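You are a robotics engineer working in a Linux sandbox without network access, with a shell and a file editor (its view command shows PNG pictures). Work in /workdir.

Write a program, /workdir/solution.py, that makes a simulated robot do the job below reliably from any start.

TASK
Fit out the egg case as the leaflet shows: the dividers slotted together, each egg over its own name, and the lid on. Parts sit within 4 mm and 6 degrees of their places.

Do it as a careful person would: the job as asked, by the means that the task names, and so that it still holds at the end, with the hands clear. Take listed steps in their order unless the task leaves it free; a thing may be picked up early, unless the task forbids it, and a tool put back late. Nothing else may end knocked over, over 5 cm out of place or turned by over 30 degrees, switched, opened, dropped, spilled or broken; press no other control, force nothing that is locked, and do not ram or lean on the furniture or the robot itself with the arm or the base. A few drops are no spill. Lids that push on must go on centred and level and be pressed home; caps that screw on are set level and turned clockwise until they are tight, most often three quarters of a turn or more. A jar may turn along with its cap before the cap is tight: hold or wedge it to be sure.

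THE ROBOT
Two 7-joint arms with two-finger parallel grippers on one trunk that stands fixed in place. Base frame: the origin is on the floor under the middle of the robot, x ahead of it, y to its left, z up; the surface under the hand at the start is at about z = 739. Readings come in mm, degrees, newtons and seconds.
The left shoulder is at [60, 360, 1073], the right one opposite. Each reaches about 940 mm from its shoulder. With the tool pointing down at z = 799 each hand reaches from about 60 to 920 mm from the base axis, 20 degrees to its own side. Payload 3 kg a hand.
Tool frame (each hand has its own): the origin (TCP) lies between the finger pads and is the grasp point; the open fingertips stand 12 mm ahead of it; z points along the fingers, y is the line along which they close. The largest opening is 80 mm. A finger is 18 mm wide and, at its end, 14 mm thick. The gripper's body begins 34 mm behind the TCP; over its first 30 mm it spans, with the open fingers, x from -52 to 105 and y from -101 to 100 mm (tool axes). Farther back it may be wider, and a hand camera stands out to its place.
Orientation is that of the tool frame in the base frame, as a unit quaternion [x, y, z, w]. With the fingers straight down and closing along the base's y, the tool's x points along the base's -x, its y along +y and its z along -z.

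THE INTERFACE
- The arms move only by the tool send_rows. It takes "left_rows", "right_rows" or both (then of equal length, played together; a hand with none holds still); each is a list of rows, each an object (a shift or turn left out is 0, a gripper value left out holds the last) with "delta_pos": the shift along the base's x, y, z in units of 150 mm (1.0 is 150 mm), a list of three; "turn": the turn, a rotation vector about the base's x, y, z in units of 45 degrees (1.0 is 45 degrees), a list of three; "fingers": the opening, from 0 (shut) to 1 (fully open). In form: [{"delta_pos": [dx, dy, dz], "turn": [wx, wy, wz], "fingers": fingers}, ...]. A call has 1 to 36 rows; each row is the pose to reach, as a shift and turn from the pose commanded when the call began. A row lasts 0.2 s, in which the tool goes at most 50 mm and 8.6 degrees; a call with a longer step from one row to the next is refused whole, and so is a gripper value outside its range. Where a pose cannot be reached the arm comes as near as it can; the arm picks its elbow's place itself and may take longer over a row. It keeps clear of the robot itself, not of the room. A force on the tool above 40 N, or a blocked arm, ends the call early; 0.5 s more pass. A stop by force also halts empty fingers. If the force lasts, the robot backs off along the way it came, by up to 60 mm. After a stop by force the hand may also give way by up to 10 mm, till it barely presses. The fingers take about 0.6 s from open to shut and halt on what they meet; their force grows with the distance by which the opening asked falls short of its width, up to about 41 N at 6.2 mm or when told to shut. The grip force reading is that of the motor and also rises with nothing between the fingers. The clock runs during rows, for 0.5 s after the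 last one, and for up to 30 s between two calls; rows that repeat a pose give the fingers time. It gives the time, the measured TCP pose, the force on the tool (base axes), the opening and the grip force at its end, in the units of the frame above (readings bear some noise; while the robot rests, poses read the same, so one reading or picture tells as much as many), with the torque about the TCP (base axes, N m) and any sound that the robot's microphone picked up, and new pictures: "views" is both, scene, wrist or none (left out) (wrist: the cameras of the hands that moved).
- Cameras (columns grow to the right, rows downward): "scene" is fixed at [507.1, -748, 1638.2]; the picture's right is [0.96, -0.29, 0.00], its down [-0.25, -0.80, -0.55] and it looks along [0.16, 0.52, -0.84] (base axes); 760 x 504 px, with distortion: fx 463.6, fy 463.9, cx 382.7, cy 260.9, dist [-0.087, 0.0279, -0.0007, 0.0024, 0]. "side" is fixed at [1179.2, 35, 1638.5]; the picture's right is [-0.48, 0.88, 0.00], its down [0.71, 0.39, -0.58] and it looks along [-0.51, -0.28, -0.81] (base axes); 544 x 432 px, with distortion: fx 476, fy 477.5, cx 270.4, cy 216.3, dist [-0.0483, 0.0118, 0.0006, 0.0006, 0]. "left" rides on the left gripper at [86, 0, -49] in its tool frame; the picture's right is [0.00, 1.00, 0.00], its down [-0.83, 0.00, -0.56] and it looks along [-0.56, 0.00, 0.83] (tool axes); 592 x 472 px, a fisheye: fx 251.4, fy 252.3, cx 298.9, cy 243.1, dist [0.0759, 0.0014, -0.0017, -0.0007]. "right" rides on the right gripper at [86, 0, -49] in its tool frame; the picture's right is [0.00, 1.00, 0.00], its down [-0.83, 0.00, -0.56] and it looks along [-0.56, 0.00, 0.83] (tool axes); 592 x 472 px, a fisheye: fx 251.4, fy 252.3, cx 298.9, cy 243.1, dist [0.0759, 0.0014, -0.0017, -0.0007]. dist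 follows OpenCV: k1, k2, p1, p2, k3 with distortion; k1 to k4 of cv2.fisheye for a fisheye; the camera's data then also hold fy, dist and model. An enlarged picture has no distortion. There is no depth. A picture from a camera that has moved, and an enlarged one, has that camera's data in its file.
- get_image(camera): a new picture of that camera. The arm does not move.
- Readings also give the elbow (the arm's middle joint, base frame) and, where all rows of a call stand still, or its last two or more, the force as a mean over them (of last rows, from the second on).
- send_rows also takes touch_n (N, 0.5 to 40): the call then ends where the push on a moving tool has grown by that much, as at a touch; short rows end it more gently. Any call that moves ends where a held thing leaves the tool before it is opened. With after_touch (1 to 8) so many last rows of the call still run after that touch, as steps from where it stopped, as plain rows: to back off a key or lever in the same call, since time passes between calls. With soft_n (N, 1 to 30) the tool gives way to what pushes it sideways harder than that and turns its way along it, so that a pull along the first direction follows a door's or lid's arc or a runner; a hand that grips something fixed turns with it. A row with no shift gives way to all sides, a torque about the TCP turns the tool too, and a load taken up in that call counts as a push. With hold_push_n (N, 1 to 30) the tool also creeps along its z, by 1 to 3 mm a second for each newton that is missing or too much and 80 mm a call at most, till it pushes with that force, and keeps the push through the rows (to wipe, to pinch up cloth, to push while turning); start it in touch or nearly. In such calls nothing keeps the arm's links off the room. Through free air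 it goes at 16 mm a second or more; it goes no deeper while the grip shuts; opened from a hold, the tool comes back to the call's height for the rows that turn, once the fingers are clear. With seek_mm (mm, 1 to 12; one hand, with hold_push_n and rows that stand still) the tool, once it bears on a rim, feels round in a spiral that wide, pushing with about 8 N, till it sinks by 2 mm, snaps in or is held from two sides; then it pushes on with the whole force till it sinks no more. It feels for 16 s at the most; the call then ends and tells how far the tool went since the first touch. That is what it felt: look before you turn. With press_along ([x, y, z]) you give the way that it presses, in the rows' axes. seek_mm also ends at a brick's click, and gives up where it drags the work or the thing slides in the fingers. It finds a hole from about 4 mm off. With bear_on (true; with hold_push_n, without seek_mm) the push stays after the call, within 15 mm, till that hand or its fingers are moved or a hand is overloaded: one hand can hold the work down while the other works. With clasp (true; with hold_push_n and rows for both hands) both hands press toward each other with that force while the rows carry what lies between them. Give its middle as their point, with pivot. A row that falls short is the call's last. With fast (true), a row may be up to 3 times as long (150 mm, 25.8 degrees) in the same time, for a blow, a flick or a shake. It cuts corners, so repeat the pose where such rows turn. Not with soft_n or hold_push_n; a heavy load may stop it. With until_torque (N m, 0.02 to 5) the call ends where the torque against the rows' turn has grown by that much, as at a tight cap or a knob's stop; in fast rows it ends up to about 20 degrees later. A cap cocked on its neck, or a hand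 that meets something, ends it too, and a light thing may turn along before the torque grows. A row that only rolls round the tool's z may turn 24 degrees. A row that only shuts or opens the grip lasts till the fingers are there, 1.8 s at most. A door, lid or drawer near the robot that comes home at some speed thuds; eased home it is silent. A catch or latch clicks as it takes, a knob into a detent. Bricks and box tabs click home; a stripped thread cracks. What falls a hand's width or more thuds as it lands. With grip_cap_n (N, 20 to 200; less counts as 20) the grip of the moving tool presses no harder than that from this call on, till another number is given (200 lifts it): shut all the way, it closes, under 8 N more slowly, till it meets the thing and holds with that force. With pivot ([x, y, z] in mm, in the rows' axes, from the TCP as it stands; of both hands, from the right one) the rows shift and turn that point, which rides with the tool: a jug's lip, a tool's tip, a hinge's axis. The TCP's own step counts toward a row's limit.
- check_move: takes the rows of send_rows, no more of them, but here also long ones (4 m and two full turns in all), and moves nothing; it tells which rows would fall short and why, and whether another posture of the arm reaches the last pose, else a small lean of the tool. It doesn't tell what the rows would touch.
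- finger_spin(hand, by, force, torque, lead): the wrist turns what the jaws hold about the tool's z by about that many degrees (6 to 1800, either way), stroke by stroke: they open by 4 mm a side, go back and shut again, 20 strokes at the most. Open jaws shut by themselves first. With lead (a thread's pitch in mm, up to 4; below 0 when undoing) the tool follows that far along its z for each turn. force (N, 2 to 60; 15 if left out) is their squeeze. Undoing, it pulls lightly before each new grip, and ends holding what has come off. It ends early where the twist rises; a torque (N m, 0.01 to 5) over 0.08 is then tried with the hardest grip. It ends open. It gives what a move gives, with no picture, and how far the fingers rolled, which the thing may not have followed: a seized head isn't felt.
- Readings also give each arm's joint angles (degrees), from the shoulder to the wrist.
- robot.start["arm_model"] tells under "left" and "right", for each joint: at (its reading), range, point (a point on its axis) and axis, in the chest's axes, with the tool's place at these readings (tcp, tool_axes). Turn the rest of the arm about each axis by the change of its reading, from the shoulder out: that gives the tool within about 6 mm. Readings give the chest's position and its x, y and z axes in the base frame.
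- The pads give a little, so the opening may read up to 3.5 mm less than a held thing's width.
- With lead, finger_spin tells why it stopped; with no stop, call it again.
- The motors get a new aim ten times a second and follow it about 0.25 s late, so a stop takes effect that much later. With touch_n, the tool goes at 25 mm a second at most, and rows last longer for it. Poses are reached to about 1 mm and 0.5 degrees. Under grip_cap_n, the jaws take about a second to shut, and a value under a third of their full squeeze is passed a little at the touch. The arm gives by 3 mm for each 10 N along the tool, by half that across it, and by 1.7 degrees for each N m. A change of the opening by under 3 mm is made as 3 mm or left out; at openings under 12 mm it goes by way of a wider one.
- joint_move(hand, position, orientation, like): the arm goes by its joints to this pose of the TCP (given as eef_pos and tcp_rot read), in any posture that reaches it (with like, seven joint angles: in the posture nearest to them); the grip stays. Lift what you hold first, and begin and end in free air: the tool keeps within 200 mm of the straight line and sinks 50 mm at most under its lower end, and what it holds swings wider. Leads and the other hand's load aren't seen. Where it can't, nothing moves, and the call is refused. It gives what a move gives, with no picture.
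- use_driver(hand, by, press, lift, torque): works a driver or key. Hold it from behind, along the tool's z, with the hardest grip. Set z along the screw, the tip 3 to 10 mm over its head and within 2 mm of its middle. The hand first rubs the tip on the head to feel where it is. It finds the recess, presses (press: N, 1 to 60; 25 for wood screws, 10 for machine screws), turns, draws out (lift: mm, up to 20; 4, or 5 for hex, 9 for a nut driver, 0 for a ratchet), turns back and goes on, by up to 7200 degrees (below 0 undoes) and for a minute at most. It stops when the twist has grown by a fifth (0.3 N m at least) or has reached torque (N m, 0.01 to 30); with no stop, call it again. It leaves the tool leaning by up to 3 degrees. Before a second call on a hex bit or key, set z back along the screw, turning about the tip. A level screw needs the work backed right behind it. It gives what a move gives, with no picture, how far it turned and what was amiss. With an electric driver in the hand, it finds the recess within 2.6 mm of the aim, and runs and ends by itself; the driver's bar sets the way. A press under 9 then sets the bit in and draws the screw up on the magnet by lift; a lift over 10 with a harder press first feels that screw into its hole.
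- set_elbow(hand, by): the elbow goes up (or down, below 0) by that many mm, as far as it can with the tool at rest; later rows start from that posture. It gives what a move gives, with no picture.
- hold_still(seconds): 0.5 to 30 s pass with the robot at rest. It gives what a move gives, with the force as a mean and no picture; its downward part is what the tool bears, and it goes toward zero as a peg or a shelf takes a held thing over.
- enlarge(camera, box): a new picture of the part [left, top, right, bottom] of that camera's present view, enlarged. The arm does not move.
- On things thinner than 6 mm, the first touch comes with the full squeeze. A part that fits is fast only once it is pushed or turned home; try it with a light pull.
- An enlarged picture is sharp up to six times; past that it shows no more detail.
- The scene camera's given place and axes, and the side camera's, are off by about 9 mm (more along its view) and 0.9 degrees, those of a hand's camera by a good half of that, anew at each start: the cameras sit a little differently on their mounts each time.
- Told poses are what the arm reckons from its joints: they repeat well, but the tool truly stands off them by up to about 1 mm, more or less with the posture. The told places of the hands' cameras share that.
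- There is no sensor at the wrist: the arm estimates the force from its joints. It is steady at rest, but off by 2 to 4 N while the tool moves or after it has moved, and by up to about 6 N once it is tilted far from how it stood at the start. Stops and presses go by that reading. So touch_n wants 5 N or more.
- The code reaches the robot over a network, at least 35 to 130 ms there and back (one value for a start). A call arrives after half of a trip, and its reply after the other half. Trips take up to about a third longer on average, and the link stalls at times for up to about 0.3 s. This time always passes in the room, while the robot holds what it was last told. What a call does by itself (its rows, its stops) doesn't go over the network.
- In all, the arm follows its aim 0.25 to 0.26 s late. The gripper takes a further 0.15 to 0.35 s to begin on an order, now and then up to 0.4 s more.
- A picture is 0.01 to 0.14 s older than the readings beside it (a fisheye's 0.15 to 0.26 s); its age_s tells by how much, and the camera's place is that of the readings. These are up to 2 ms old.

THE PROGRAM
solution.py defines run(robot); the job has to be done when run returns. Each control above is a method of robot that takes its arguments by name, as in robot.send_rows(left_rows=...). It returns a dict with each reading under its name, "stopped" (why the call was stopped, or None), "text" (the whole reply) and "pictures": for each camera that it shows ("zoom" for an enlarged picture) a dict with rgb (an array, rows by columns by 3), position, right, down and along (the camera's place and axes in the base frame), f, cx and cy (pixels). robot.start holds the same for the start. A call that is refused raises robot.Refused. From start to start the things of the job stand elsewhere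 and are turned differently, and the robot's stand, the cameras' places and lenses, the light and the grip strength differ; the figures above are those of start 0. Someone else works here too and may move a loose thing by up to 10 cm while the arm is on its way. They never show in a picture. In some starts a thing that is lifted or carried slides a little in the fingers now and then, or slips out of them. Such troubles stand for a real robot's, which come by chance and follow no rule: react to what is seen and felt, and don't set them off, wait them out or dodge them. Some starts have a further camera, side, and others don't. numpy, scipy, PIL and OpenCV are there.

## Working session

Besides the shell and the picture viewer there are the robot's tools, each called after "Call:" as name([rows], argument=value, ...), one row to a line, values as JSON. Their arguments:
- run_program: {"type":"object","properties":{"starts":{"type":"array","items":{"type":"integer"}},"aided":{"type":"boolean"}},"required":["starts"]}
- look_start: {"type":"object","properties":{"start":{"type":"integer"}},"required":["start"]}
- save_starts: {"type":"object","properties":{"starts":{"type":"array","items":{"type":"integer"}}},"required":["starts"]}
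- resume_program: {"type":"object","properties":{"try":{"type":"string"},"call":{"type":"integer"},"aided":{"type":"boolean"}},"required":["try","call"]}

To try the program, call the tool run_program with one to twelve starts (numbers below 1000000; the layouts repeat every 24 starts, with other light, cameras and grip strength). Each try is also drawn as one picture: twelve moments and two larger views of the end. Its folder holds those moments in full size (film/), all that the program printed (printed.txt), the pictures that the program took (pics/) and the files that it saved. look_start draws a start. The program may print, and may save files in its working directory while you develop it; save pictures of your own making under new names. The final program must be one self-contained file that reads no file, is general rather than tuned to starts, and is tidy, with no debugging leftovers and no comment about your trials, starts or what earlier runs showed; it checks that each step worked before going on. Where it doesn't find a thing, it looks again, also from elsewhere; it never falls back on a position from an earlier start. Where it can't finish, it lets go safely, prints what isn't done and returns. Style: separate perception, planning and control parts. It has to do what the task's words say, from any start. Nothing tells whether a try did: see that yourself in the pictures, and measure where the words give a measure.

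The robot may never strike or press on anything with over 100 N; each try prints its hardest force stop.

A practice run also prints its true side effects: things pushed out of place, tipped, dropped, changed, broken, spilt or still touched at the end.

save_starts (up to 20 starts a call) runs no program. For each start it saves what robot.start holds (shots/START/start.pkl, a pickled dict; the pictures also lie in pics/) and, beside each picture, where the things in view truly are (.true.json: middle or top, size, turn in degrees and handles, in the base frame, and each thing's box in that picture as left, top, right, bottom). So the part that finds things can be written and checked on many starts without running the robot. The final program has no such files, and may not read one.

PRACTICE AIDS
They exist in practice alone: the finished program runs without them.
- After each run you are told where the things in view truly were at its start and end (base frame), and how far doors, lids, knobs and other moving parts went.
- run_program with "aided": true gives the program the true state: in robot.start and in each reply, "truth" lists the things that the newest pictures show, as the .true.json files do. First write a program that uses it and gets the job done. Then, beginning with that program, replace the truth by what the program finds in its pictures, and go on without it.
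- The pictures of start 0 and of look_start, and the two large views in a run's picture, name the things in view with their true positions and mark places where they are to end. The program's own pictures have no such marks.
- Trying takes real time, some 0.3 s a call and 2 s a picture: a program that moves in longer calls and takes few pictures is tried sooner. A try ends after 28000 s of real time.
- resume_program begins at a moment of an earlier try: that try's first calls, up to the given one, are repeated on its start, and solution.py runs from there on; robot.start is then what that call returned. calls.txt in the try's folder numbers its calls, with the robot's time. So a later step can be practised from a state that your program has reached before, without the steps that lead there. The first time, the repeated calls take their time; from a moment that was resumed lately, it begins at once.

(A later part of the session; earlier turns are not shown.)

Call:
run_program(starts=[0], aided=true)

```text
start 0: the program ran to its end; ended at 183 s after 97 calls; force stops 8, the hardest at 63 N; side effects: eg case is still touched; picture: runs/006_start0/film.png
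truly, at the start (base frame, mm): egg case middle [763.0, -199.0, 767.0], turned -118.0 degrees; long divider middle [626.0, -509.0, 759.0], turned -108.0 degrees; short divider middle [512.0, -473.0, 759.0], turned -108.0 degrees; short divider middle [550.0, -485.0, 759.0], turned -108.0 degrees; short divider middle [588.0, -497.0, 759.0], turned -108.0 degrees; boxed thrush egg middle [758.0, -32.0, 755.0], turned -99.0 degrees; boxed dove egg middle [859.0, -45.0, 756.0], turned -113.0 degrees; boxed plover egg middle [691.0, 60.0, 760.0], turned -90.0 degrees; boxed rook egg middle [795.0, 46.0, 759.0], turned -97.0 degrees; boxed kestrel egg middle [874.0, 54.0, 759.0], turned -109.0 degrees; boxed grebe egg middle [667.0, -51.0, 758.0], turned -110.0 degrees; boxed nightjar egg middle [811.0, 133.0, 757.0], turned -84.0 degrees; boxed starling egg middle [693.0, 154.0, 756.0], turned -116.0 degrees; glazed lid middle [749.0, -464.0, 756.0], turned -101.0 degrees; divider rack middle [569.0, -491.0, 748.0], turned -108.0 degrees
truly, at the end (base frame, mm): egg case middle [795.0, -196.0, 767.0], turned -124.0 degrees; long divider middle [626.0, -509.0, 759.0], turned -108.0 degrees; short divider middle [512.0, -473.0, 759.0], turned -108.0 degrees; short divider middle [550.0, -485.0, 759.0], turned -108.0 degrees; short divider middle [588.0, -497.0, 759.0], turned -108.0 degrees; boxed thrush egg middle [758.0, -32.0, 755.0], turned -99.0 degrees; boxed dove egg middle [859.0, -45.0, 756.0], turned -113.0 degrees; boxed plover egg middle [691.0, 60.0, 760.0], turned -90.0 degrees; boxed rook egg middle [795.0, 46.0, 759.0], turned -97.0 degrees; boxed kestrel egg middle [874.0, 54.0, 759.0], turned -109.0 degrees; boxed grebe egg middle [691.0, -38.0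, 758.0], turned -145.0 degrees; boxed nightjar egg middle [811.0, 133.0, 757.0], turned -84.0 degrees; boxed starling egg middle [693.0, 154.0, 756.0], turned -116.0 degrees; glazed lid middle [749.0, -464.0, 756.0], turned -101.0 degrees; divider rack middle [569.0, -491.0, 748.0], turned -108.0 degrees; egg case leaflet middle [1036.0, -341.0, 872.0], turned -92.0 degrees
-0.6] [-0.14  0.    0.17] F [0.1, 2.0, 0.2] 0.0 None 173.6
right grip 37 36.9 0.0 [0.4, 1.9, 0.2] 174.7
clock: 174.7
left_eef_pos: [450.1, 420.0, 1076.9]
left_tcp_rot: [-0.001, 1.0, 0.0, 0.0]
left_ft_force: [0.1, 0.8, -0.1]
left_mean force: [-0.08, 0.66, -0.05]
left_ft_torque: [-0.22, -0.19, -0.01]
left_width: 80.0
left_grip_force: 0.4
left_joint angles: [3.4, -27.7, -11.2, 145.2, -5.9, 62.2, -3.7]
left_elbow: [-14.0, 380.2, 1390.0]
right_eef_pos: [664.5, -53.4, 795.3]
right_tcp_rot: [-0.213, 0.953, 0.046, 0.211]
right_ft_force: [0.4, 1.9, 0.2]
right_mean force: [0.22, 1.97, 0.14]
right_ft_torque: [-0.31, 0.09, -0.06]
right_width: 36.9
right_grip_force: 0.0
right_joint angles: [24.9, 41.3, 0.3, 112.8, -13.6, 0.9, 13.5]
right_elbow: [305.1, -245.9, 1255.8]
right joints allow a turn about the tool's z of: [170.0, -260.0]
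chest position: [0.0, 0.0, 1072.9]
chest axes: [[1.0, 0.0, 0.0], [0.0, 1.0, 0.0], [0.0, 0.0, 1.0]]
stops so far: 8, the hardest at 63 N
right go [667.7 -50.3 860.4] err [-0.6 -1.1 -0.6] [-0.14  0.    0.17] F [1.1, 2.7, -1.3] 36.9 None 176.3
right go [ 680.  -320.   870.4] err [-0.1 -1.5 -0.5] [-0.11  0.11  0.23] F [0.8, 3.0, 0.4] 18.9 None 179.0
right go [ 680.  -320.   760.4] err [ 0.9 -0.7  1.3] [ 0.46 -0.23  0.34] F [-0.3, 2.3, 5.1] 18.9 None 180.8
right go [ 680.  -320.   745.4] err [ 0.7 -1.2 16. ] [ 0.57 -0.46  0.34] F [0.3, 1.2, 2.3] 18.9 stopped in row 8 (right hand): the force on the tool changed by as much as was asked; the commanded pose now lies on the row's line, as far along as the tool got 182.9
clock: 182.9
left_eef_pos: [450.0, 420.0, 1076.9]
left_tcp_rot: [-0.001, 1.0, 0.0, 0.0]
left_ft_force: [0.2, 0.9, 0.5]
left_ft_torque: [-0.2, -0.07, 0.05]
left_width: 80.0
left_grip_force: 0.1
left_joint angles: [3.4, -27.7, -11.2, 145.2, -5.9, 62.2, -3.8]
left_elbow: [-14.0, 380.2, 1390.0]
right_eef_pos: [680.7, -321.2, 761.4]
right_tcp_rot: [-0.003, 1.0, 0.005, 0.004]
right_ft_force: [0.3, 1.2, 2.3]
right_ft_torque: [0.13, 0.1, 0.03]
right_width: 18.9
right_grip_force: 0.0
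right_joint angles: [1.1, 40.7, 2.4, 109.3, -2.0, 29.6, 4.3]
right_elbow: [328.0, -352.1, 1258.8]
right joints allow a turn about the tool's z of: [150.0, -250.0]
chest position: [0.0, -0.1, 1072.9]
chest axes: [[1.0, 0.0, 0.0], [0.0, 1.0, 0.0001], [0.0, -0.0001, 1.0]]
stops so far: 8, the hardest at 63 N
stopped in row 8 (right hand): the force on the tool changed by as much as was asked; the commanded pose now lies on the row's line, as far along as the tool got
```

```bash
cd /workdir && ls && ls runs/006_start0 && cat runs/006_start0/printed.txt | head -100
```

```text
dev
pics
runs
shots
solution.py
src
start0
survey.py
survey2.py
calls.txt
film
film.png
g0.pkl
g0.png
g1.pkl
g1.png
g2.pkl
g2.png
g3.pkl
g3.png
g4.pkl
g4.png
g5.pkl
g5.png
g6.pkl
g6.png
g7.pkl
g7.png
log.pkl
p0.pkl
p0.png
p1.pkl
p1.png
p2.pkl
p2.png
p3.pkl
p3.png
p4.pkl
p4.png
p5.pkl
p5.png
p6.pkl
p6.png
p7.pkl
p7.png
p8.pkl
p8.png
p9.pkl
p9.png
pics
printed.txt
solution.py
left go [ 450  420 1077] err [-0.3 -0.3 -0.2] [0. 0. 0.] F [0.2, 0.8, 0.6] 80.0 None 2.4
right go [ 763.3 -198.6  840.4] err [-0.6 -0.3  0. ] [-0.24  0.39  0.01] F [1.6, 1.9, -0.7] 30.1 None 4.8
right go [ 763.3 -198.6  804.4] err [-0.6 -0.1 -0.2] [-0.28  0.24 -0.15] F [-1.0, 2.9, -0.7] 30.1 None 5.7
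right go [ 739.  -185.6  804.4] err [ 0.5 -0.9  0.4] [-0.22  0.14 -0.25] F [2.3, -1.4, -0.8] 30.4 None 10.7
right go [ 757.1 -195.3  804.4] err [-0.7  0.3  0. ] [-0.18  0.29 -0.15] F [0.6, 1.2, -1.7] 30.1 None 11.9
right go [ 757.1 -195.3  860.4] err [ 0.3 -0.1 -0.3] [-0.12  0.2  -0.15] F [0.7, 2.4, -1.8] 30.1 None 12.9
right go [ 804.8 -220.7  913.8] err [-0.3 -0.4 -0.3] [ 0.    0.   -0.13] F [-0.6, 2.2, -0.8] 30.1 None 16.4
right go [ 757.1 -195.3  840.4] err [-0.2 -0.2  0.2] [ 0.1   0.06 -0.15] F [0.2, 2.0, 0.0] 30.1 None 19.5
right go [ 757.1 -195.3  794.4] err [-0.2  0.5 -0.1] [-0.06  0.1  -0.15] F [2.0, 1.3, -0.4] 30.1 None 20.7
right go [ 732.9 -182.4  794.4] err [ 0.9 -0.8  0.9] [-0.1  -0.06 -0.15] F [3.5, 0.3, -0.1] 30.4 None 25.7
right go [ 751.  -192.   794.4] err [-0.4 -0.2 -0.1] [-0.02  0.26 -0.15] F [2.3, 1.6, -2.4] 30.1 None 26.9
right go [ 751.  -192.   860.4] err [-0.6 -0.4 -0.6] [-0.06  0.1  -0.15] F [-0.4, 0.5, -0.8] 30.1 None 27.8
right go [ 798.7 -217.4  913.8] err [-0.6 -0.2 -0.6] [ 0.    0.   -0.13] F [0.5, 2.6, -1.7] 30.1 None 31.4
right go [ 751.  -192.   840.4] err [-0.4  0.2 -0.7] [-0.14 -0.22  0.26] F [0.0, -0.1, -1.0] 30.1 None 34.5
right go [ 751.  -192.   786.4] err [ 0.1  0.1 -0.6] [-0.14 -0.22  0.01] F [-1.0, 3.3, -0.9] 30.1 None 35.8
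right go [ 730.7 -181.2  786.4] err [ 1.  -1.3  0.7] [-0.08 -0.31 -0.15] F [2.5, -0.7, -1.7] 30.4 None 40.2
right go [ 744.8 -188.7  786.4] err [-0.6  0.4 -0.4] [-0.14 -0.22 -0.15] F [0.2, 2.1, -1.2] 30.1 None 41.2
right go [ 744.8 -188.7  860.4] err [-0.8  0.4  0.4] [ 0.06 -0.1   0.01] F [1.8, 1.6, -0.5] 30.1 None 42.1
right go [ 792.5 -214.1  913.8] err [-0.7  0.3 -0.4] [0.14 0.08 0.23] F [-0.1, 1.9, 0.7] 30.1 None 45.7
right go [ 744.8 -188.7  840.4] err [-1.2 -0.2  0. ] [-0.14 -0.22  0.26] F [-2.4, 2.4, -0.3] 30.1 None 48.8
right go [ 744.8 -188.7  778.4] err [-0.5  0.1 -0.4] [-0.14 -0.22  0.1 ] F [0.1, 0.5, -0.7] 30.1 None 50.3
right go [ 728.9 -180.2  778.4] err [ 1.2 -1.4  0.4] [-0.08 -0.31 -0.15] F [2.9, 1.7, -0.5] 30.4 None 53.9
right go [ 738.6 -185.4  778.4] err [-0.3 -0.1 -0.6] [-0.04 -0.16  0.1 ] F [-0.5, 2.0, 0.1] 30.1 None 54.9
right go [ 738.6 -185.4  860.4] err [-0.7 -0.6  0.4] [ 0.1   0.06 -0.15] F [-0.6, -0.4, 0.0] 30.1 None 56.0
right go [ 786.3 -210.8  913.8] err [-0.2 -0.6 -0.2] [0.06 0.22 0.09] F [1.0, 0.7, 0.0] 30.1 None 59.6
right go [ 738.6 -185.4  840.4] err [-0.3 -0.4 -0.4] [-0.22  0.14 -0.15] F [0.5, 0.3, 1.1] 30.1 None 62.7
right go [ 738.6 -185.4  768.4] err [-0.6  0.3  0.7] [-0.26 -0.02 -0.41] F [0.6, 2.6, 0.8] 30.1 None 64.1
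right go [ 724.8 -178.   768.4] err [ 0.5 -0.7  1. ] [-0.35 -0.08 -0.15] F [3.1, -0.7, -0.9] 30.4 None 67.4
right go [ 732.4 -182.1  768.4] err [-0.1 -0.1  0. ] [-0.26 -0.02  0.01] F [1.6, 2.4, -1.5] 30.1 None 68.4
right go [ 732.4 -182.1  860.4] err [-0.   0.1 -0.6] [-0.26 -0.02  0.01] F [0.2, -0.2, -1.2] 30.1 None 69.5
right go [ 780.1 -207.5  913.8] err [-0.6 -0.2  0.2] [0.28 0.17 0.12] F [0.7, 2.9, -0.9] 30.1 None 73.1
right go [ 732.4 -182.1  840.4] err [ 0.3  0.2 -0.3] [-0.13  0.1  -0.2 ] F [0.3, 0.0, -1.6] 30.1 None 75.2
right go [ 732.4 -182.1  798.4] err [-0.9  0.1 10.6] [-0.24  0.08 -0.32] F [1.3, 2.8, 0.4] 30.1 stopped in row 3 (right hand): the force on the tool passed its limit at 41 N (the readings are from after the stop); the commanded pose is now the measured one 76.5
right go [ 706.  -168.   798.4] err [ 5.5 -1.  10.3] [-0.51 -1.23  0.  ] F [5.1, -3.7, 17.5] 30.7 None 81.8
right go [ 726.3 -178.8  798.4] err [-6.7  5.  10.6] [-0.63 -0.44 -0.13] F [-2.6, 1.6, 3.0] 30.1 stopped in row 3 (right hand): the force on the tool passed its limit at 40 N (the readings are from after the stop); the commanded pose is now the measured one 83.1
right go [ 726.3 -178.8  860.4] err [-0.2  0.  -1.6] [0.11 0.02 0.02] F [1.0, 1.2, -1.4] 30.1 None 84.1
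right go [ 774.  -204.2  913.8] err [ 0.2 -0.1 -1.1] [ 0.17 -0.28  0.12] F [-0.2, 2.7, 0.7] 30.1 None 86.5
right go [ 726.3 -178.8  840.4] err [-0.1  0.1 -0.1] [ 0.02 -0.11  0.14] F [1.7, 0.9, -0.8] 30.1 None 88.4
right go [ 726.3 -178.8  780.4] err [-0.5 -0.4 29.4] [-0.11 -0.02 -0.2 ] F [0.9, 3.0, -2.1] 30.1 stopped in row 3 (right hand): the force on the tool passed its limit at 47 N (the readings are from after the stop); the commanded pose is now the measured one 89.7
right go [ 705.1 -167.5  780.4] err [12.6 -3.5 29.3] [-1.66 -2.1   0.  ] F [0.1, 2.7, 0.2] 30.1 stopped in row 24 (right hand): the force on the tool passed its limit at 44 N (the readings are from after the stop); the commanded pose is now the measured one 95.0
right go [ 720.1 -175.5  780.4] err [-1.6  4.  27.5] [-0.27 -0.51 -0.45] F [-1.4, 2.0, 4.4] 30.1 stopped in row 3 (right hand): the force on the tool passed its limit at 48 N (the readings are from after the stop); the commanded pose is now the measured one 96.2
right go [ 720.1 -175.5  860.4] err [ 0.2 -0.5 -0.9] [0.32 0.16 0.12] F [-0.5, 0.2, 0.4] 30.1 None 97.2
right go [ 767.8 -200.9  913.8] err [ 0.1 -0.1 -0.9] [ 0.11 -0.03  0.23] F [-1.6, 0.9, -0.6] 30.1 None 99.5
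right go [ 720.1 -175.5  840.4] err [-0.2  0.5 -0.8] [0.39 0.07 0.04] F [-1.1, 0.4, 0.7] 30.1 None 101.6
right go [ 720.1 -175.5  780.4] err [ 1.7 -0.2 31.3] [-0.85 -0.4  -0.81] F [-2.8, 0.5, 3.5] 30.1 stopped in row 3 (right hand): the force on the tool passed its limit at 63 N (the readings are from after the stop); the commanded pose is now the measured one 103.0
right go [ 691.8 -160.4  780.4] err [18.2 -5.8 29. ] [-1.69 -1.89  0.3 ] F [1.9, 2.1, -1.0] 30.1 stopped in row 22 (right hand): the force on the tool passed its limit at 43 N (the readings are from after the stop); the commanded pose is now the measured one 107.9
right go [ 713.9 -172.2  780.4] err [-0.9  6.9 18.9] [-0.44 -0.44 -0.57] F [-3.6, 2.3, 2.4] 29.4 stopped in row 3 (right hand): the force on the tool passed its limit at 43 N (the readings are from after the stop); the commanded pose is now the measured one 109.2
right go [ 713.9 -172.2  860.4] err [ 0.4 -1.4 -1.1] [0.38 0.06 0.14] F [-0.4, 0.5, -1.0] 30.1 None 110.3
right go [ 761.6 -197.6  913.8] err [-0.  -1.2 -0.1] [ 0.44 -0.11  0.34] F [-0.9, 0.1, -0.6] 30.1 None 112.9
right go [ 713.9 -172.2  840.4] err [ 0.1 -1.6 -0.8] [ 0.42 -0.22  0.34] F [1.9, 0.4, -1.2] 30.1 None 114.2
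right go [ 713.9 -172.2  798.4] err [ 0.5 -1.2 -0.6] [ 0.44 -0.11  0.34] F [-1.0, 1.5, -0.2] 30.1 None 115.3
right go [ 671.6 -149.6  798.4] err [ 0.4 -1.3 -0.4] [ 0.44 -0.11  0.34] F [0.6, 0.9, -0.8] 30.1 None 121.5
right go [ 707.7 -168.9  798.4] err [ 0.5 -1.4 -0.3] [ 0.44 -0.11  0.34] F [-0.1, 0.4, 1.4] 30.1 None 123.1
right go [ 707.7 -168.9  860.4] err [ 0.6 -0.8 -1. ] [ 0.44 -0.11  0.34] F [0.8, 1.6, -1.7] 30.1 None 124.1
right go [ 755.4 -194.3  913.8] err [ 0.4 -1.2 -0.7] [ 0.44 -0.11  0.34] F [1.0, 1.0, -0.6] 30.1 None 125.7
right go [ 707.7 -168.9  840.4] err [ 0.4 -0.8 -0.2] [ 0.11 -0.29  0.04] F [3.3, 2.0, 0.2] 30.1 None 127.1
right go [ 707.7 -168.9  788.4] err [ 0.6 -1.4 -0.1] [ 0.11 -0.29  0.04] F [1.6, 0.7, 0.1] 30.1 None 128.3
right go [ 665.4 -146.3  788.4] err [ 0.1 -1.  -0.7] [-0.   -0.27  0.07] F [0.4, 2.1, -0.5] 30.1 None 134.3
right go [ 701.6 -165.6  788.4] err [ 0.6 -1.2 -0.8] [ 0.11 -0.29  0.04] F [-0.9, 1.9, -2.4] 30.1 None 135.9
right go [ 701.6 -165.6  860.4] err [ 0.4 -0.9 -1.5] [-0.03 -0.37  0.06] F [1.0, 3.0, -1.8] 30.1 None 136.8
right go [ 749.3 -191.   913.8] err [ 0.5 -0.9 -0.6] [ 0.11 -0.03  0.34] F [0.3, 2.6, 1.6] 30.1 None 138.8
right go [667.7 -50.3 860.4] err [ 0.5 -0.8 -0.6] [0.25 0.07 0.02] F [0.4, 1.6, 0.2] 54.9 None 140.9
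right go [667.7 -50.3 773.6] err [ 0.7 -1.2 -0.8] [ 0.23 -0.04  0.02] F [-1.2, 2.3, -0.1] 54.9 None 143.1
right grip 0 34.7 41.2 [-1.5, 2.6, -0.3] 144.8
right go [667.7 -50.3 860.4] err [ 0.4 -1.  -0.4] [ 0.23 -0.04  0.02] F [2.1, 3.5, -1.2] 34.7 None 146.4
right go [667.7 -50.3 778.6] err [ 0.7 -1.2 -0.5] [ 0.23 -0.04  0.02] F [1.1, 1.6, -0.6] 34.7 None 148.7
right grip 40 39.7 0.1 [1.1, 1.6, -0.4] 150.2
right go [667.7 -50.3 860.4] err [ 0.2 -0.8 -0.9] [ 0.23 -0.04  0.02] F [-0.1, 2.6, 0.4] 39.7 None 151.8
right go [667.7 -50.3 860.4] err [-0.1 -1.2 -0.4] [-0.14  0.    0.17] F [0.0, 2.3, 0.5] 54.6 None 154.4
right go [665.  -51.6 770.9] err [-0.  -1.3 -0.8] [-0.12  0.01  0.06] F [-0.6, 1.7, -0.6] 54.6 None 156.6
right grip 0 14.6 0.0 [-0.5, 2.4, -1.5] 159.1
right go [667.7 -50.3 860.4] err [-0.5 -1.4 -0.7] [-0.14  0.    0.17] F [0.3, 2.2, 0.6] 0.0 None 160.8
right go [665.  -51.6 795.9] err [-0.5 -1.8 -0.6] [-0.14  0.    0.17] F [0.1, 2.0, 0.2] 0.0 None 173.6
right grip 37 36.9 0.0 [0.4, 1.9, 0.2] 174.7
clock: 174.7
left_eef_pos: [450.1, 420.0, 1076.9]
left_tcp_rot: [-0.001, 1.0, 0.0, 0.0]
left_ft_force: [0.1, 0.8, -0.1]
left_mean force: [-0.08, 0.66, -0.05]
left_ft_torque: [-0.22, -0.19, -0.01]
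left_width: 80.0
left_grip_force: 0.4
left_joint angles: [3.4, -27.7, -11.2, 145.2, -5.9, 62.2, -3.7]
left_elbow: [-14.0, 380.2, 1390.0]
right_eef_pos: [664.5, -53.4, 795.3]
right_tcp_rot: [-0.213, 0.953, 0.046, 0.211]
right_ft_force: [0.4, 1.9, 0.2]
right_mean force: [0.22, 1.97, 0.14]
right_ft_torque: [-0.31, 0.09, -0.06]
right_width: 36.9
right_grip_force: 0.0
right_joint angles: [24.9, 41.3, 0.3, 112.8, -13.6, 0.9, 13.5]
right_elbow: [305.1, -245.9, 1255.8]
right joints allow a turn about the tool's z of: [170.0, -260.0]
chest position: [0.0, 0.0, 1072.9]
chest axes: [[1.0, 0.0, 0.0], [0.0, 1.0, 0.0], [0.0, 0.0, 1.0]]
stops so far: 8, the hardest at 63 N
right go [667.7 -50.3 860.4] err [-0.6 -1.1 -0.6] [-0.14  0.    0.17] F [1.1, 2.7, -1.3] 36.9 None 176.3
right go [ 680.  -320.   870.4] err [-0.1 -1.5 -0.5] [-0.11  0.11  0.23] F [0.8, 3.0, 0.4] 18.9 None 179.0
right go [ 680.  -320.   760.4] err [ 0.9 -0.7  1.3] [ 0.46 -0.23  0.34] F [-0.3, 2.3, 5.1] 18.9 None 180.8
```

```bash
cd /workdir && cat solution.py && cat src/00_geometry.py src/10_shapes.py
```

```text
import numpy as np, pickle, cv2, time
from scipy.spatial.transform import Rotation as Rot
def down(yaw,pitch=0,roll=0):
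    return Rot.from_euler('z',yaw,degrees=True)*Rot.from_euler('x',roll,degrees=True)*Rot.from_euler('y',180+pitch,degrees=True)
class A:
    def __init__(s,robot):
        s.r=robot; s.last=robot.start; s.n=0
        if 'left_eef_pos' not in s.last: s.last=robot.hold_still(seconds=0.5)
        s.cmd={h:s.pose(h) for h in('left','right')}
    def pose(s,h): return np.array(s.last[h+'_eef_pos']),Rot.from_quat(s.last[h+'_tcp_rot'])
    def go(s,h,p,R=None,fingers=None,step=45,hold=3,**kw):
        p0,R0=s.cmd[h]; R=R0 if R is None else R
        d=np.array(p,float)-p0; w=(R*R0.inv()).as_rotvec(degrees=True)
        n=int(max(1,np.ceil(np.linalg.norm(d)/step),np.ceil(np.linalg.norm(w)/8)))
        rows=[{'delta_pos':list(d*(i+1)/n/150),'turn':list(w*(i+1)/n/45)} for i in range(n)]
        rows+=[dict(rows[-1]) for _ in range(hold)]
        if fingers is not None:
            for r in rows: r['fingers']=fingers/80
        s.last=s.r.send_rows(**{h+'_rows':rows},**kw)
        l=s.last
        s.cmd[h]=(np.array(p,float),R) if not l['stopped'] and np.linalg.norm(s.pose(h)[0]-p)<15 else s.pose(h)
        print(h,'go',np.round(p,1),'err',np.round(l[h+'_eef_pos']-np.array(p),1),np.round((s.pose(h)[1]*R.inv()).as_rotvec(degrees=True),2),'F',l[h+'_ft_force'],l[h+'_width'],l['stopped'],l['clock'])
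        return s.last
    def grip(s,h,w,**kw):
        s.last=s.r.send_rows(**{h+'_rows':[{'fingers':w/80}]},**kw)
        l=s.last
        print(h,'grip',w,l[h+'_width'],l[h+'_grip_force'],l[h+'_ft_force'],l['clock'])
    def pic(s,cam,name,box=None):
        r=s.r.get_image(camera=cam) if box is None else s.r.enlarge(camera=cam,box=box)
        p=list(r['pictures'].values())[0]
        pickle.dump(dict(pic=p,cam=cam,box=box,truth=r.get('truth'),last={k:v for k,v in s.last.items() if k!='pictures'}),open(name+'.pkl','wb'))
        cv2.imwrite(name+'.png',p['rgb'][...,::-1])
        return r
    def box(s,h,P,m=5):
        p,R=s.pose(h); q=R.inv().apply(np.array(P,float)-p)-[86,0,-49]
        c=q@np.array([[0,1,0],[-.827,0,-.5622],[-.5622,0,.827]]).T
        r=np.hypot(c[:,0],c[:,1]); t=np.arctan2(r,c[:,2]); d=t*(1+.0759*t*t)/r
        u=np.c_[298.9+251.4*c[:,0]*d,243.1+252.3*c[:,1]*d]
        return [int(max(0,u[:,0].min()-m)),int(max(0,u[:,1].min()-m)),int(min(592,u[:,0].max()+m)),int(min(472,u[:,1].max()+m))]
    def zoom(s,h,name,c,rad):
        P=np.array(c)+rad*np.r_[np.eye(3),-np.eye(3)]
        return s.pic(h,name,s.box(h,P))
    def cam_at(s,h,target,dist,yaw=0,pitch=0,roll=0,off=0):
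        R=down(yaw,pitch,roll)
        a=np.radians(34.2-off)
        c=np.array(target,float)-dist*R.apply([-np.sin(a),0,np.cos(a)])
        return s.go(h,c-R.apply([86,0,-49]),R)
def run(robot):
    a=A(robot)
    a.go('left',[450,420,1077])
    ey=np.array([np.cos(np.radians(-28.1)),np.sin(np.radians(-28.1)),0]); ez=np.array([0,0,1.])
    c=np.array([763.3,-198.6,740.4]); wall=50; log=[]
    for k,(yaw,pitch,depth,ext) in enumerate([(62,0,4,29.5),(62,0,14,29.5),(62,0,22,34),(62,0,30,39),(62,0,40,41.3),(17,0,10,27),(17,0,28,33),(17,30,28,25),(-28,0,10,9),(-28,30,20,9)]):
        R=down(yaw,pitch); z=(56-depth+12)*ez
        a.go('right',c-(wall-50)*ey+100*ez,R,fingers=30,hold=0)
        a.go('right',c-(wall-50)*ey+z,step=20,hold=0)
        wall+=7
        a.go('right',c-(wall-ext)*ey+z,step=1.5 if ext>20 else 2)
        log.append({k:v for k,v in a.last.items() if k!='pictures'})
        a.go('right',c-(wall-50)*ey+z,step=10,hold=0)
        a.go('right',c-(wall-50)*ey+120*ez,hold=0)
        a.cam_at('right',c-(wall-50)*ey+25*ez,200,-28,0,0,25)
        a.zoom('right',f'p{k}',c-(wall-50)*ey+25*ez,135)
    pickle.dump(log,open('log.pkl','wb'))
    e=np.array([667.7,-50.3,740.4])
    a.go('right',e+120*ez,down(-20.3),fingers=55)
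    a.go('right',e+(24.2+9)*ez,step=20)
    a.grip('right',0)
    a.pic('right','g0',[200,170,400,370])
    a.go('right',e+120*ez)
    a.pic('right','g1',[200,170,400,370])
    a.go('right',e+(24.2+9+5)*ez,step=20)
    a.grip('right',40)
    a.go('right',e+120*ez)
    a.zoom('right','g2',e+20*ez,35)
    a.go('right',e+120*ez,down(25,-25),fingers=55)
    a.go('right',e+24.2*ez-down(25,-25).apply([0,0,7]),step=20)
    a.pic('right','g3',[200,170,400,370])
    a.grip('right',0,grip_cap_n=20)
    a.pic('right','g4',[200,170,400,370])
    a.go('right',e+120*ez)
    a.pic('right','g5',[200,170,400,370])
    a.last=robot.hold_still(seconds=10)
    a.pic('right','g6',[200,170,400,370])
    a.go('right',e+(24.2+25)*ez-down(25,-25).apply([0,0,7]),step=20)
    a.grip('right',37)
    print(a.last['text'])
    a.go('right',e+120*ez)
    a.zoom('right','g7',e+20*ez,35)
    p=np.array([680,-320,740.4])
    a.go('right',p+130*ez,down(0),fingers=20)
    a.go('right',p+20*ez)
    a.go('right',p+5*ez,step=.5,hold=0,touch_n=6)
    print(a.last['text'])
"""Fit out the egg case: long divider, short dividers, back row, front row, lid.

The file has five parts: geometry, the shapes of the things, perception,
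planning and control; the job at the end strings them together.
Lengths are in mm, angles in degrees and poses are 4 x 4 matrices.
"""
import functools
import itertools

import cv2
import numpy as np
from scipy import ndimage
from scipy.optimize import linear_sum_assignment
from scipy.spatial import ConvexHull
from scipy.spatial.transform import Rotation

# =============================================================================
# Geometry
# =============================================================================

X, Y, Z = np.eye(3)


def frame(position=(0, 0, 0), turn=(0, 0, 0)):
    """The pose with this position and this rotation vector."""
    pose = np.eye(4)
    pose[:3, :3] = cv2.Rodrigues(np.radians(np.asarray(turn, float)))[0]
    pose[:3, 3] = position
    return pose


def inverse(pose):
    result = np.eye(4)
    result[:3, :3] = pose[:3, :3].T
    result[:3, 3] = -pose[:3, 3] @ pose[:3, :3]
    return result


def apply(pose, points):
    return np.asarray(points, float) @ pose[:3, :3].T + pose[:3, 3]


def shifted(pose, shift):
    return frame(shift) @ pose


def turn_of(pose):
    return Rotation.from_matrix(pose[:3, :3]).as_rotvec(degrees=True)


def yaw_of(pose):
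    return np.degrees(np.arctan2(pose[1, 0], pose[0, 0]))


def tilt_of(pose):
    return np.degrees(np.arccos(np.clip(pose[2, 2], -1, 1)))


def levelled(pose, height):
    """The upright pose at this height with the same x, y and yaw."""
    return frame((pose[0, 3], pose[1, 3], height), yaw_of(pose) * Z)


def step_between(start, end):
    """The shift and the turn, in the outer axes, that lead from start to end."""
    return end[:3, 3] - start[:3, 3], turn_of(end @ inverse(start))


def stepped(pose, shift, turn):
    """The pose after a shift and a turn about its own origin, in the outer axes."""
    result = frame(turn=turn) @ pose
    result[:3, 3] = pose[:3, 3] + shift
    return result


def length(vectors):
    return np.linalg.norm(vectors, axis=-1)


def unit(vectors):
    return vectors / (length(vectors)[..., None] + 1e-12)


def wrapped(angle):
    return (angle + 180) % 360 - 180


def circle(count):
    """Unit vectors spread evenly round the z axis."""
    angles = np.arange(count) * 2 * np.pi / count
    return np.stack([np.cos(angles), np.sin(angles), 0 * angles], axis=1)


# =============================================================================
# Shapes. A thing's origin is the middle of its foot; x is its long way and,
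# for the case and the eggs, -y is the side from which the names are read.
# =============================================================================

CASE_OUT, CASE_IN = (111.0, 59.0), (102.0, 50.0)  # half sizes
CASE_FLOOR, CASE_RIM = 8.0, 56.0
CELL_PITCH = 52.0
DIVIDER_HEIGHT, DIVIDER_THICKNESS = 24.0, 4.0
RACK_TOP = 8.0
RACK_SLOTS = (60.0, 20.0, -20.0, -60.0)  # the long divider's first
BOX_RADIUS, BOX_HEIGHT = 21.0, 15.0
LID_LIP, LID_TOP, LID_GLASS, LID_BAR = 7.0, 15.0, 11.5, 20.0
KNOB_RADIUS, KNOB_FOOT, KNOB_TOP = 11.0, 24.0, 34.0
FINGERTIP = 12.0

# Half lengths of the eggs in the leaflet's order: back row, then front row.
EGG_SIZES = {"thrush": 13.5, "dove": 15.5, "plover": 20.0, "rook": 19.0,
             "kestrel": 18.5, "grebe": 18.0, "nightjar": 16.0, "starling": 15.0}
CELLS = np.array([(column * CELL_PITCH, row * CELL_PITCH, CASE_FLOOR)
                  for row in (0.5, -0.5) for column in (-1.5, -0.5, 0.5, 1.5)])
DOTS = CELLS + 14.0 * Y  # each name has a dot in its egg's colour

DARKER, EITHER, BRIGHTER = -1, 0, 1  # how the picture looks beyond an edge


def block(xs, ys, zs):
    return np.array(list(itertools.product(xs, ys, zs)), float)


def drum(radius, low, high, count=16):
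    return np.vstack([circle(count) * radius + low * Z, circle(count) * radius + high * Z])


def edge_rows(points, tangents, outwards, beyond):
    """Pieces of edge, one a row: middle, half piece, outward direction, contrast."""
    rows = np.empty((len(points), 10))
    rows[:, :3], rows[:, 3:6], rows[:, 6:9], rows[:, 9] = points, tangents, outwards, beyond
    return rows


def line(start, end, outward, beyond=EITHER, piece=8.0):
    start, end = np.array(start, float), np.array(end, float)
    count = max(2, int(length(end - start) / piece))
    shares = (np.arange(count)[:, None] + 1) / (count + 1)
    return edge_rows(start + shares * (end - start), (end - start) / (2 * count + 2),
                     outward, beyond)


def rectangle(half_x, half_y, height, beyond=EITHER):
    sides = []
    for sign in (-1, 1):
        x, y = sign * half_x, sign * half_y
        sides += [line((x, -half_y, height), (x, half_y, height), sign * X, beyond, 6.0),
                  line((-half_x, y, height), (half_x, y, height), sign * Y, beyond, 9.0)]
    return np.vstack(sides)


def ring(centre, radius, count, beyond=EITHER):
    outwards = circle(count)
    return edge_rows(centre + radius * outwards, np.cross(Z, outwards) * radius * 0.08,
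                     outwards, beyond)


def outline(points, eye, count, beyond=EITHER):
    """Evenly spread pieces of the outline of a convex body as seen from the eye."""
    ahead = unit(points.mean(axis=0) - eye)
    across = unit(np.cross(ahead, np.eye(3)[np.argmin(np.abs(ahead))]))
    plane = np.array([across, np.cross(ahead, across)])
    seen = (points - eye) @ plane.T / ((points - eye) @ ahead)[:, None]
    corners = ConvexHull(seen).vertices
    following = np.roll(corners, -1)
    sides = seen[following] - seen[corners]
    way = np.concatenate([[0], np.cumsum(length(sides))])
    wanted = (np.arange(count) + 0.5) / count * way[-1]
    side = np.searchsorted(way, wanted) - 1
    share = ((wanted - way[side]) / length(sides[side]))[:, None]
    middles = points[corners[side]] * (1 - share) + points[following[side]] * share
    tangents = unit(sides[side] @ plane)
    piece = way[-1] * length(middles[0] - eye) / count
    return edge_rows(middles, tangents * piece * 0.4, np.cross(tangents, ahead), beyond)


class Shape:
    """A union of convex solids, each given by its corners, and the edges it shows."""

    def __init__(self, solids, edges=()):
        self.solids = solids
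        self.corners = np.vstack(solids)
        self.faces = [np.unique(ConvexHull(solid).equations.round(6), axis=0)
                      for solid in solids]
        self.fixed_edges = np.vstack([np.empty((0, 10)), *edges])
        self.middle = (self.corners.min(axis=0) + self.corners.max(axis=0)) / 2
        self.radius = length(self.corners - self.middle).max()

    def hides(self, eye, points, margin):
        """Which points lie behind the shape, grown by the margin, as seen from the eye."""
        hidden = np.zeros(len(points), bool)
        for faces in self.faces:
            outside = faces[:, :3] @ eye + faces[:, 3] - margin
            rate = (points - eye) @ faces[:, :3].T + 1e-9
            crossing = -outside / rate
            enters = np.where(rate < 0, crossing, 0).max(axis=1, initial=0)
            leaves = np.where(rate > 0, crossing, 1).min(axis=1, initial=1)
            hidden |= enters < leaves
        return hidden

    def distance(self, points):
        """A lower bound of each point's distance from the shape; below 0 inside."""
        return np.min([(points @ faces[:, :3].T + faces[:, 3]).max(axis=-1)
                       for faces in self.faces], axis=0)

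    def edges(self, eye):
        return self.fixed_edges[~self.hides(eye, self.fixed_edges[:, :3], -0.45)]


class CaseShape(Shape):
    def __init__(self):
        (out_x, out_y), (in_x, in_y) = CASE_OUT, CASE_IN
        solids = [block((-out_x, out_x), (-out_y, out_y), (0, CASE_FLOOR))]
        for sign in (-1, 1):
            solids += [block((sign * in_x, sign * out_x), (-out_y, out_y), (0, CASE_RIM)),
                       block((-out_x, out_x), (sign * in_y, sign * out_y), (0, CASE_RIM))]
        super().__init__(solids, [rectangle(in_x, in_y, CASE_FLOOR, DARKER),
                                  rectangle(in_x + 0.2, in_y + 0.2, CASE_RIM - 0.2),
                                  rectangle(out_x - 0.2, out_y - 0.2, 0.3, BRIGHTER),
                                  *(ring(dot, 4.9, 10) for dot in DOTS)])
        self.rim = rectangle(out_x - 0.2, out_y - 0.2, CASE_RIM - 0.3)

    def edges(self, eye):
        return np.vstack([super().edges(eye), against_table(self.rim, eye)])


def against_table(top_edges, eye):
    """Top edges of a dark thing: where the side below is turned away, the table shows."""
    edges = top_edges.copy()
    edges[np.sum((eye - edges[:, :3]) * edges[:, 6:9], axis=1) < 0, 9] = BRIGHTER
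    return edges


class DividerShape(Shape):
    """A board with slots to half its height, open at the top or at the bottom."""

    def __init__(self, half_length, slots, slots_up):
        self.half_length = half_length
        half, top = DIVIDER_THICKNESS / 2, DIVIDER_HEIGHT
        mouth, back = (top, 0.0) if slots_up else (0.0, top)
        opens = Z if slots_up else -Z
        cuts = [-half_length, *(x + side for x in slots for side in (-2.5, 2.5)), half_length]
        bars = [(-half_length, half_length, back, -opens)]
        bars += [(low, high, mouth, opens) for low, high in zip(cuts[::2], cuts[1::2])]
        solids, edges = [], []
        for low, high, z, outward in bars:
            solids.append(block((low, high), (-half, half), (z, top / 2 if z == back else back)))
            for x, side in ((low, -X), (high, X)):
                edges.append(line((x, -half, z), (x, half, z), side + outward, piece=1.0))
                edges += [line((x, y, z), (x, y, top / 2), side, piece=4.0) for y in (-half, half)]
            edges += [line((low, y, z), (high, y, z), y * Y + outward) for y in (-half, half)]
        super().__init__(solids, edges)

    def edges(self, eye):
        return self.fixed_edges[~self.hides(eye, self.fixed_edges[:, :3], -0.02)]


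class EggShape(Shape):
    """An egg fixed on cotton in a round black box that has a label in front."""

    def __init__(self, half_length):
        self.half_length, self.half_width = half_length, 0.74 * half_length
        self.centre = (12.0 + 0.92 * self.half_width) * Z
        self.shell = self.ovoid(31, 40)
        self.box = drum(BOX_RADIUS - 0.1, 0.6, BOX_HEIGHT - 0.6, 48)
        self.egg_alone = Shape([self.ovoid(9, 12)])
        super().__init__([self.ovoid(7, 8), drum(BOX_RADIUS, 0, BOX_HEIGHT)])
        self.cotton = ring(15.3 * Z, 19.4, 48, DARKER)
        sine, cosine = np.sin(np.radians(50.4)), np.cos(np.radians(50.4))
        self.label = np.vstack([
            line((s * 21.2 * sine, -21.2 * cosine, 3), (s * 21.2 * sine, -21.2 * cosine, 12),
                 (s * cosine, sine, 0), DARKER, 1.0) for s in (-1, 1)])

    def ovoid(self, rings, count):
        along = np.linspace(0, np.pi, rings)[:, None]
        girth = self.half_width * np.sin(along) * (1 - 0.11 * np.cos(along))
        around = circle(count)
        points = np.broadcast_arrays(self.half_length * np.cos(along),
                                     girth * around[:, 0], girth * around[:, 1])
        return np.stack(points, axis=-1).reshape(-1, 3) + self.centre

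    def edges(self, eye):
        radial = unit(self.label[:, :3] * (1, 1, 0))
        facing = np.sum(unit(eye - self.label[:, :3]) * radial, axis=1) > 0.15
        below = [outline(self.box, eye, 48, BRIGHTER), self.label[facing]]
        if unit(eye - BOX_HEIGHT * Z)[2] > 0.15:
            below.append(self.cotton)
        below = np.vstack(below)
        shell = outline(self.shell, eye, 56)
        return np.vstack([shell[shell[:, 2] > BOX_HEIGHT + 1],
                          below[~self.egg_alone.hides(eye, below[:, :3], 1.0)]])


class LidShape(Shape):
    def __init__(self):
        out_x, out_y = CASE_OUT
        in_x, in_y = out_x - LID_BAR, out_y - LID_BAR
        solids = [drum(KNOB_RADIUS, LID_GLASS, KNOB_TOP)]
        for sign in (-1, 1):
            solids += [block((sign * in_x, sign * out_x), (-out_y, out_y), (LID_LIP, LID_TOP)),
                       block((-out_x, out_x), (sign * in_y, sign * out_y), (LID_LIP, LID_TOP))]
        super().__init__(solids, [rectangle(in_x + 0.2, in_y + 0.2, LID_TOP - 0.2),
                                  rectangle(out_x - 0.1, out_y - 0.1, LID_LIP + 0.3, BRIGHTER)])
        self.rim = rectangle(out_x - 0.2, out_y - 0.2, LID_TOP - 0.3)
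        self.knob = np.vstack([drum(KNOB_RADIUS, KNOB_FOOT, KNOB_TOP - 2.5, 32),
                               drum(KNOB_RADIUS - 0.7, KNOB_FOOT, KNOB_TOP - 0.8, 32),
                               drum(KNOB_RADIUS - 2.5, KNOB_FOOT, KNOB_TOP, 32)])

    def edges(self, eye):
        fixed = self.fixed_edges[~self.hides(eye, self.fixed_edges[:, :3], -0.25)]
        beside = np.sum(unit(eye - fixed[:, :3]) * fixed[:, 6:9], axis=1) > 0.1
        rim = against_table(self.rim, eye)
        return np.vstack([fixed[beside | (fixed[:, 9] == EITHER)], outline(self.knob, eye, 32),
                          rim[~self.hides(eye, rim[:, :3], -0.45)]])


class HandShape(Shape):
    """The gripper in its tool frame, at one opening."""

    def __init__(self, opening):
        fingers, edges = [], []
        for sign in (-1, 1):
            def ys(*offsets):
                return [sign * (opening / 2 + offset) for offset in offsets]
            face, root, seam, back = ys(0, 8.3, 9.5, 14.5)
            fingers += [
                np.vstack([block((-8.75, 8.75), (face, back), (-5.4, 9.0)),
                           block((-5.5, 5.5), (face, back), (FINGERTIP,))]),
                np.vstack([block((-9, 9), ys(8.3, 16), (-5.4,)),
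                           block((-10.5, 10.5), ys(18, 26.3), (-22,))]),
                block((-10.5, 10.5), ys(12, 26.3), (-22, -34))]
            edges += [line((8.75, seam, -5.4), (8.75, seam, 8), sign * Y, BRIGHTER, 1.0),
                      line((-8.75, root, -5.6), (8.75, root, -5.6), sign * Y, BRIGHTER, 1.5),
                      line((-8.75, face, -5.4), (-8.75, root, -5.6), -Z, BRIGHTER, 1.0),
                      line((7.3, face, 10.8), (7.3, seam, 10.9), Z, BRIGHTER, 1.0)]
        body = [np.vstack([block((-17, 17), (-98, 98), (-34,)),
                           block((-22, 22), (-104, 104), (-44, -150))]),
                block((-53, -22), (-19, 19), (-43, -82)),
                block((76, 118), (-18, 18), (-44, -84)),
                drum(50, -92, -260)]
        super().__init__(fingers + body, edges)
        self.in_view = Shape(fingers + body[:1])

    def edges(self, eye):
        return self.fixed_edges


@functools.lru_cache(maxsize=None)
def hand_shape(opening):
    return HandShape(opening)


CASE, LID = CaseShape(), LidShape()
LONG_DIVIDER = DividerShape(101.5, (-CELL_PITCH, 0, CELL_PITCH), slots_up=True)
SHORT_DIVIDER = DividerShape(49.0, (0,), slots_up=False)
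EGGS = {name: EggShape(size) for name, size in EGG_SIZES.items()}
```

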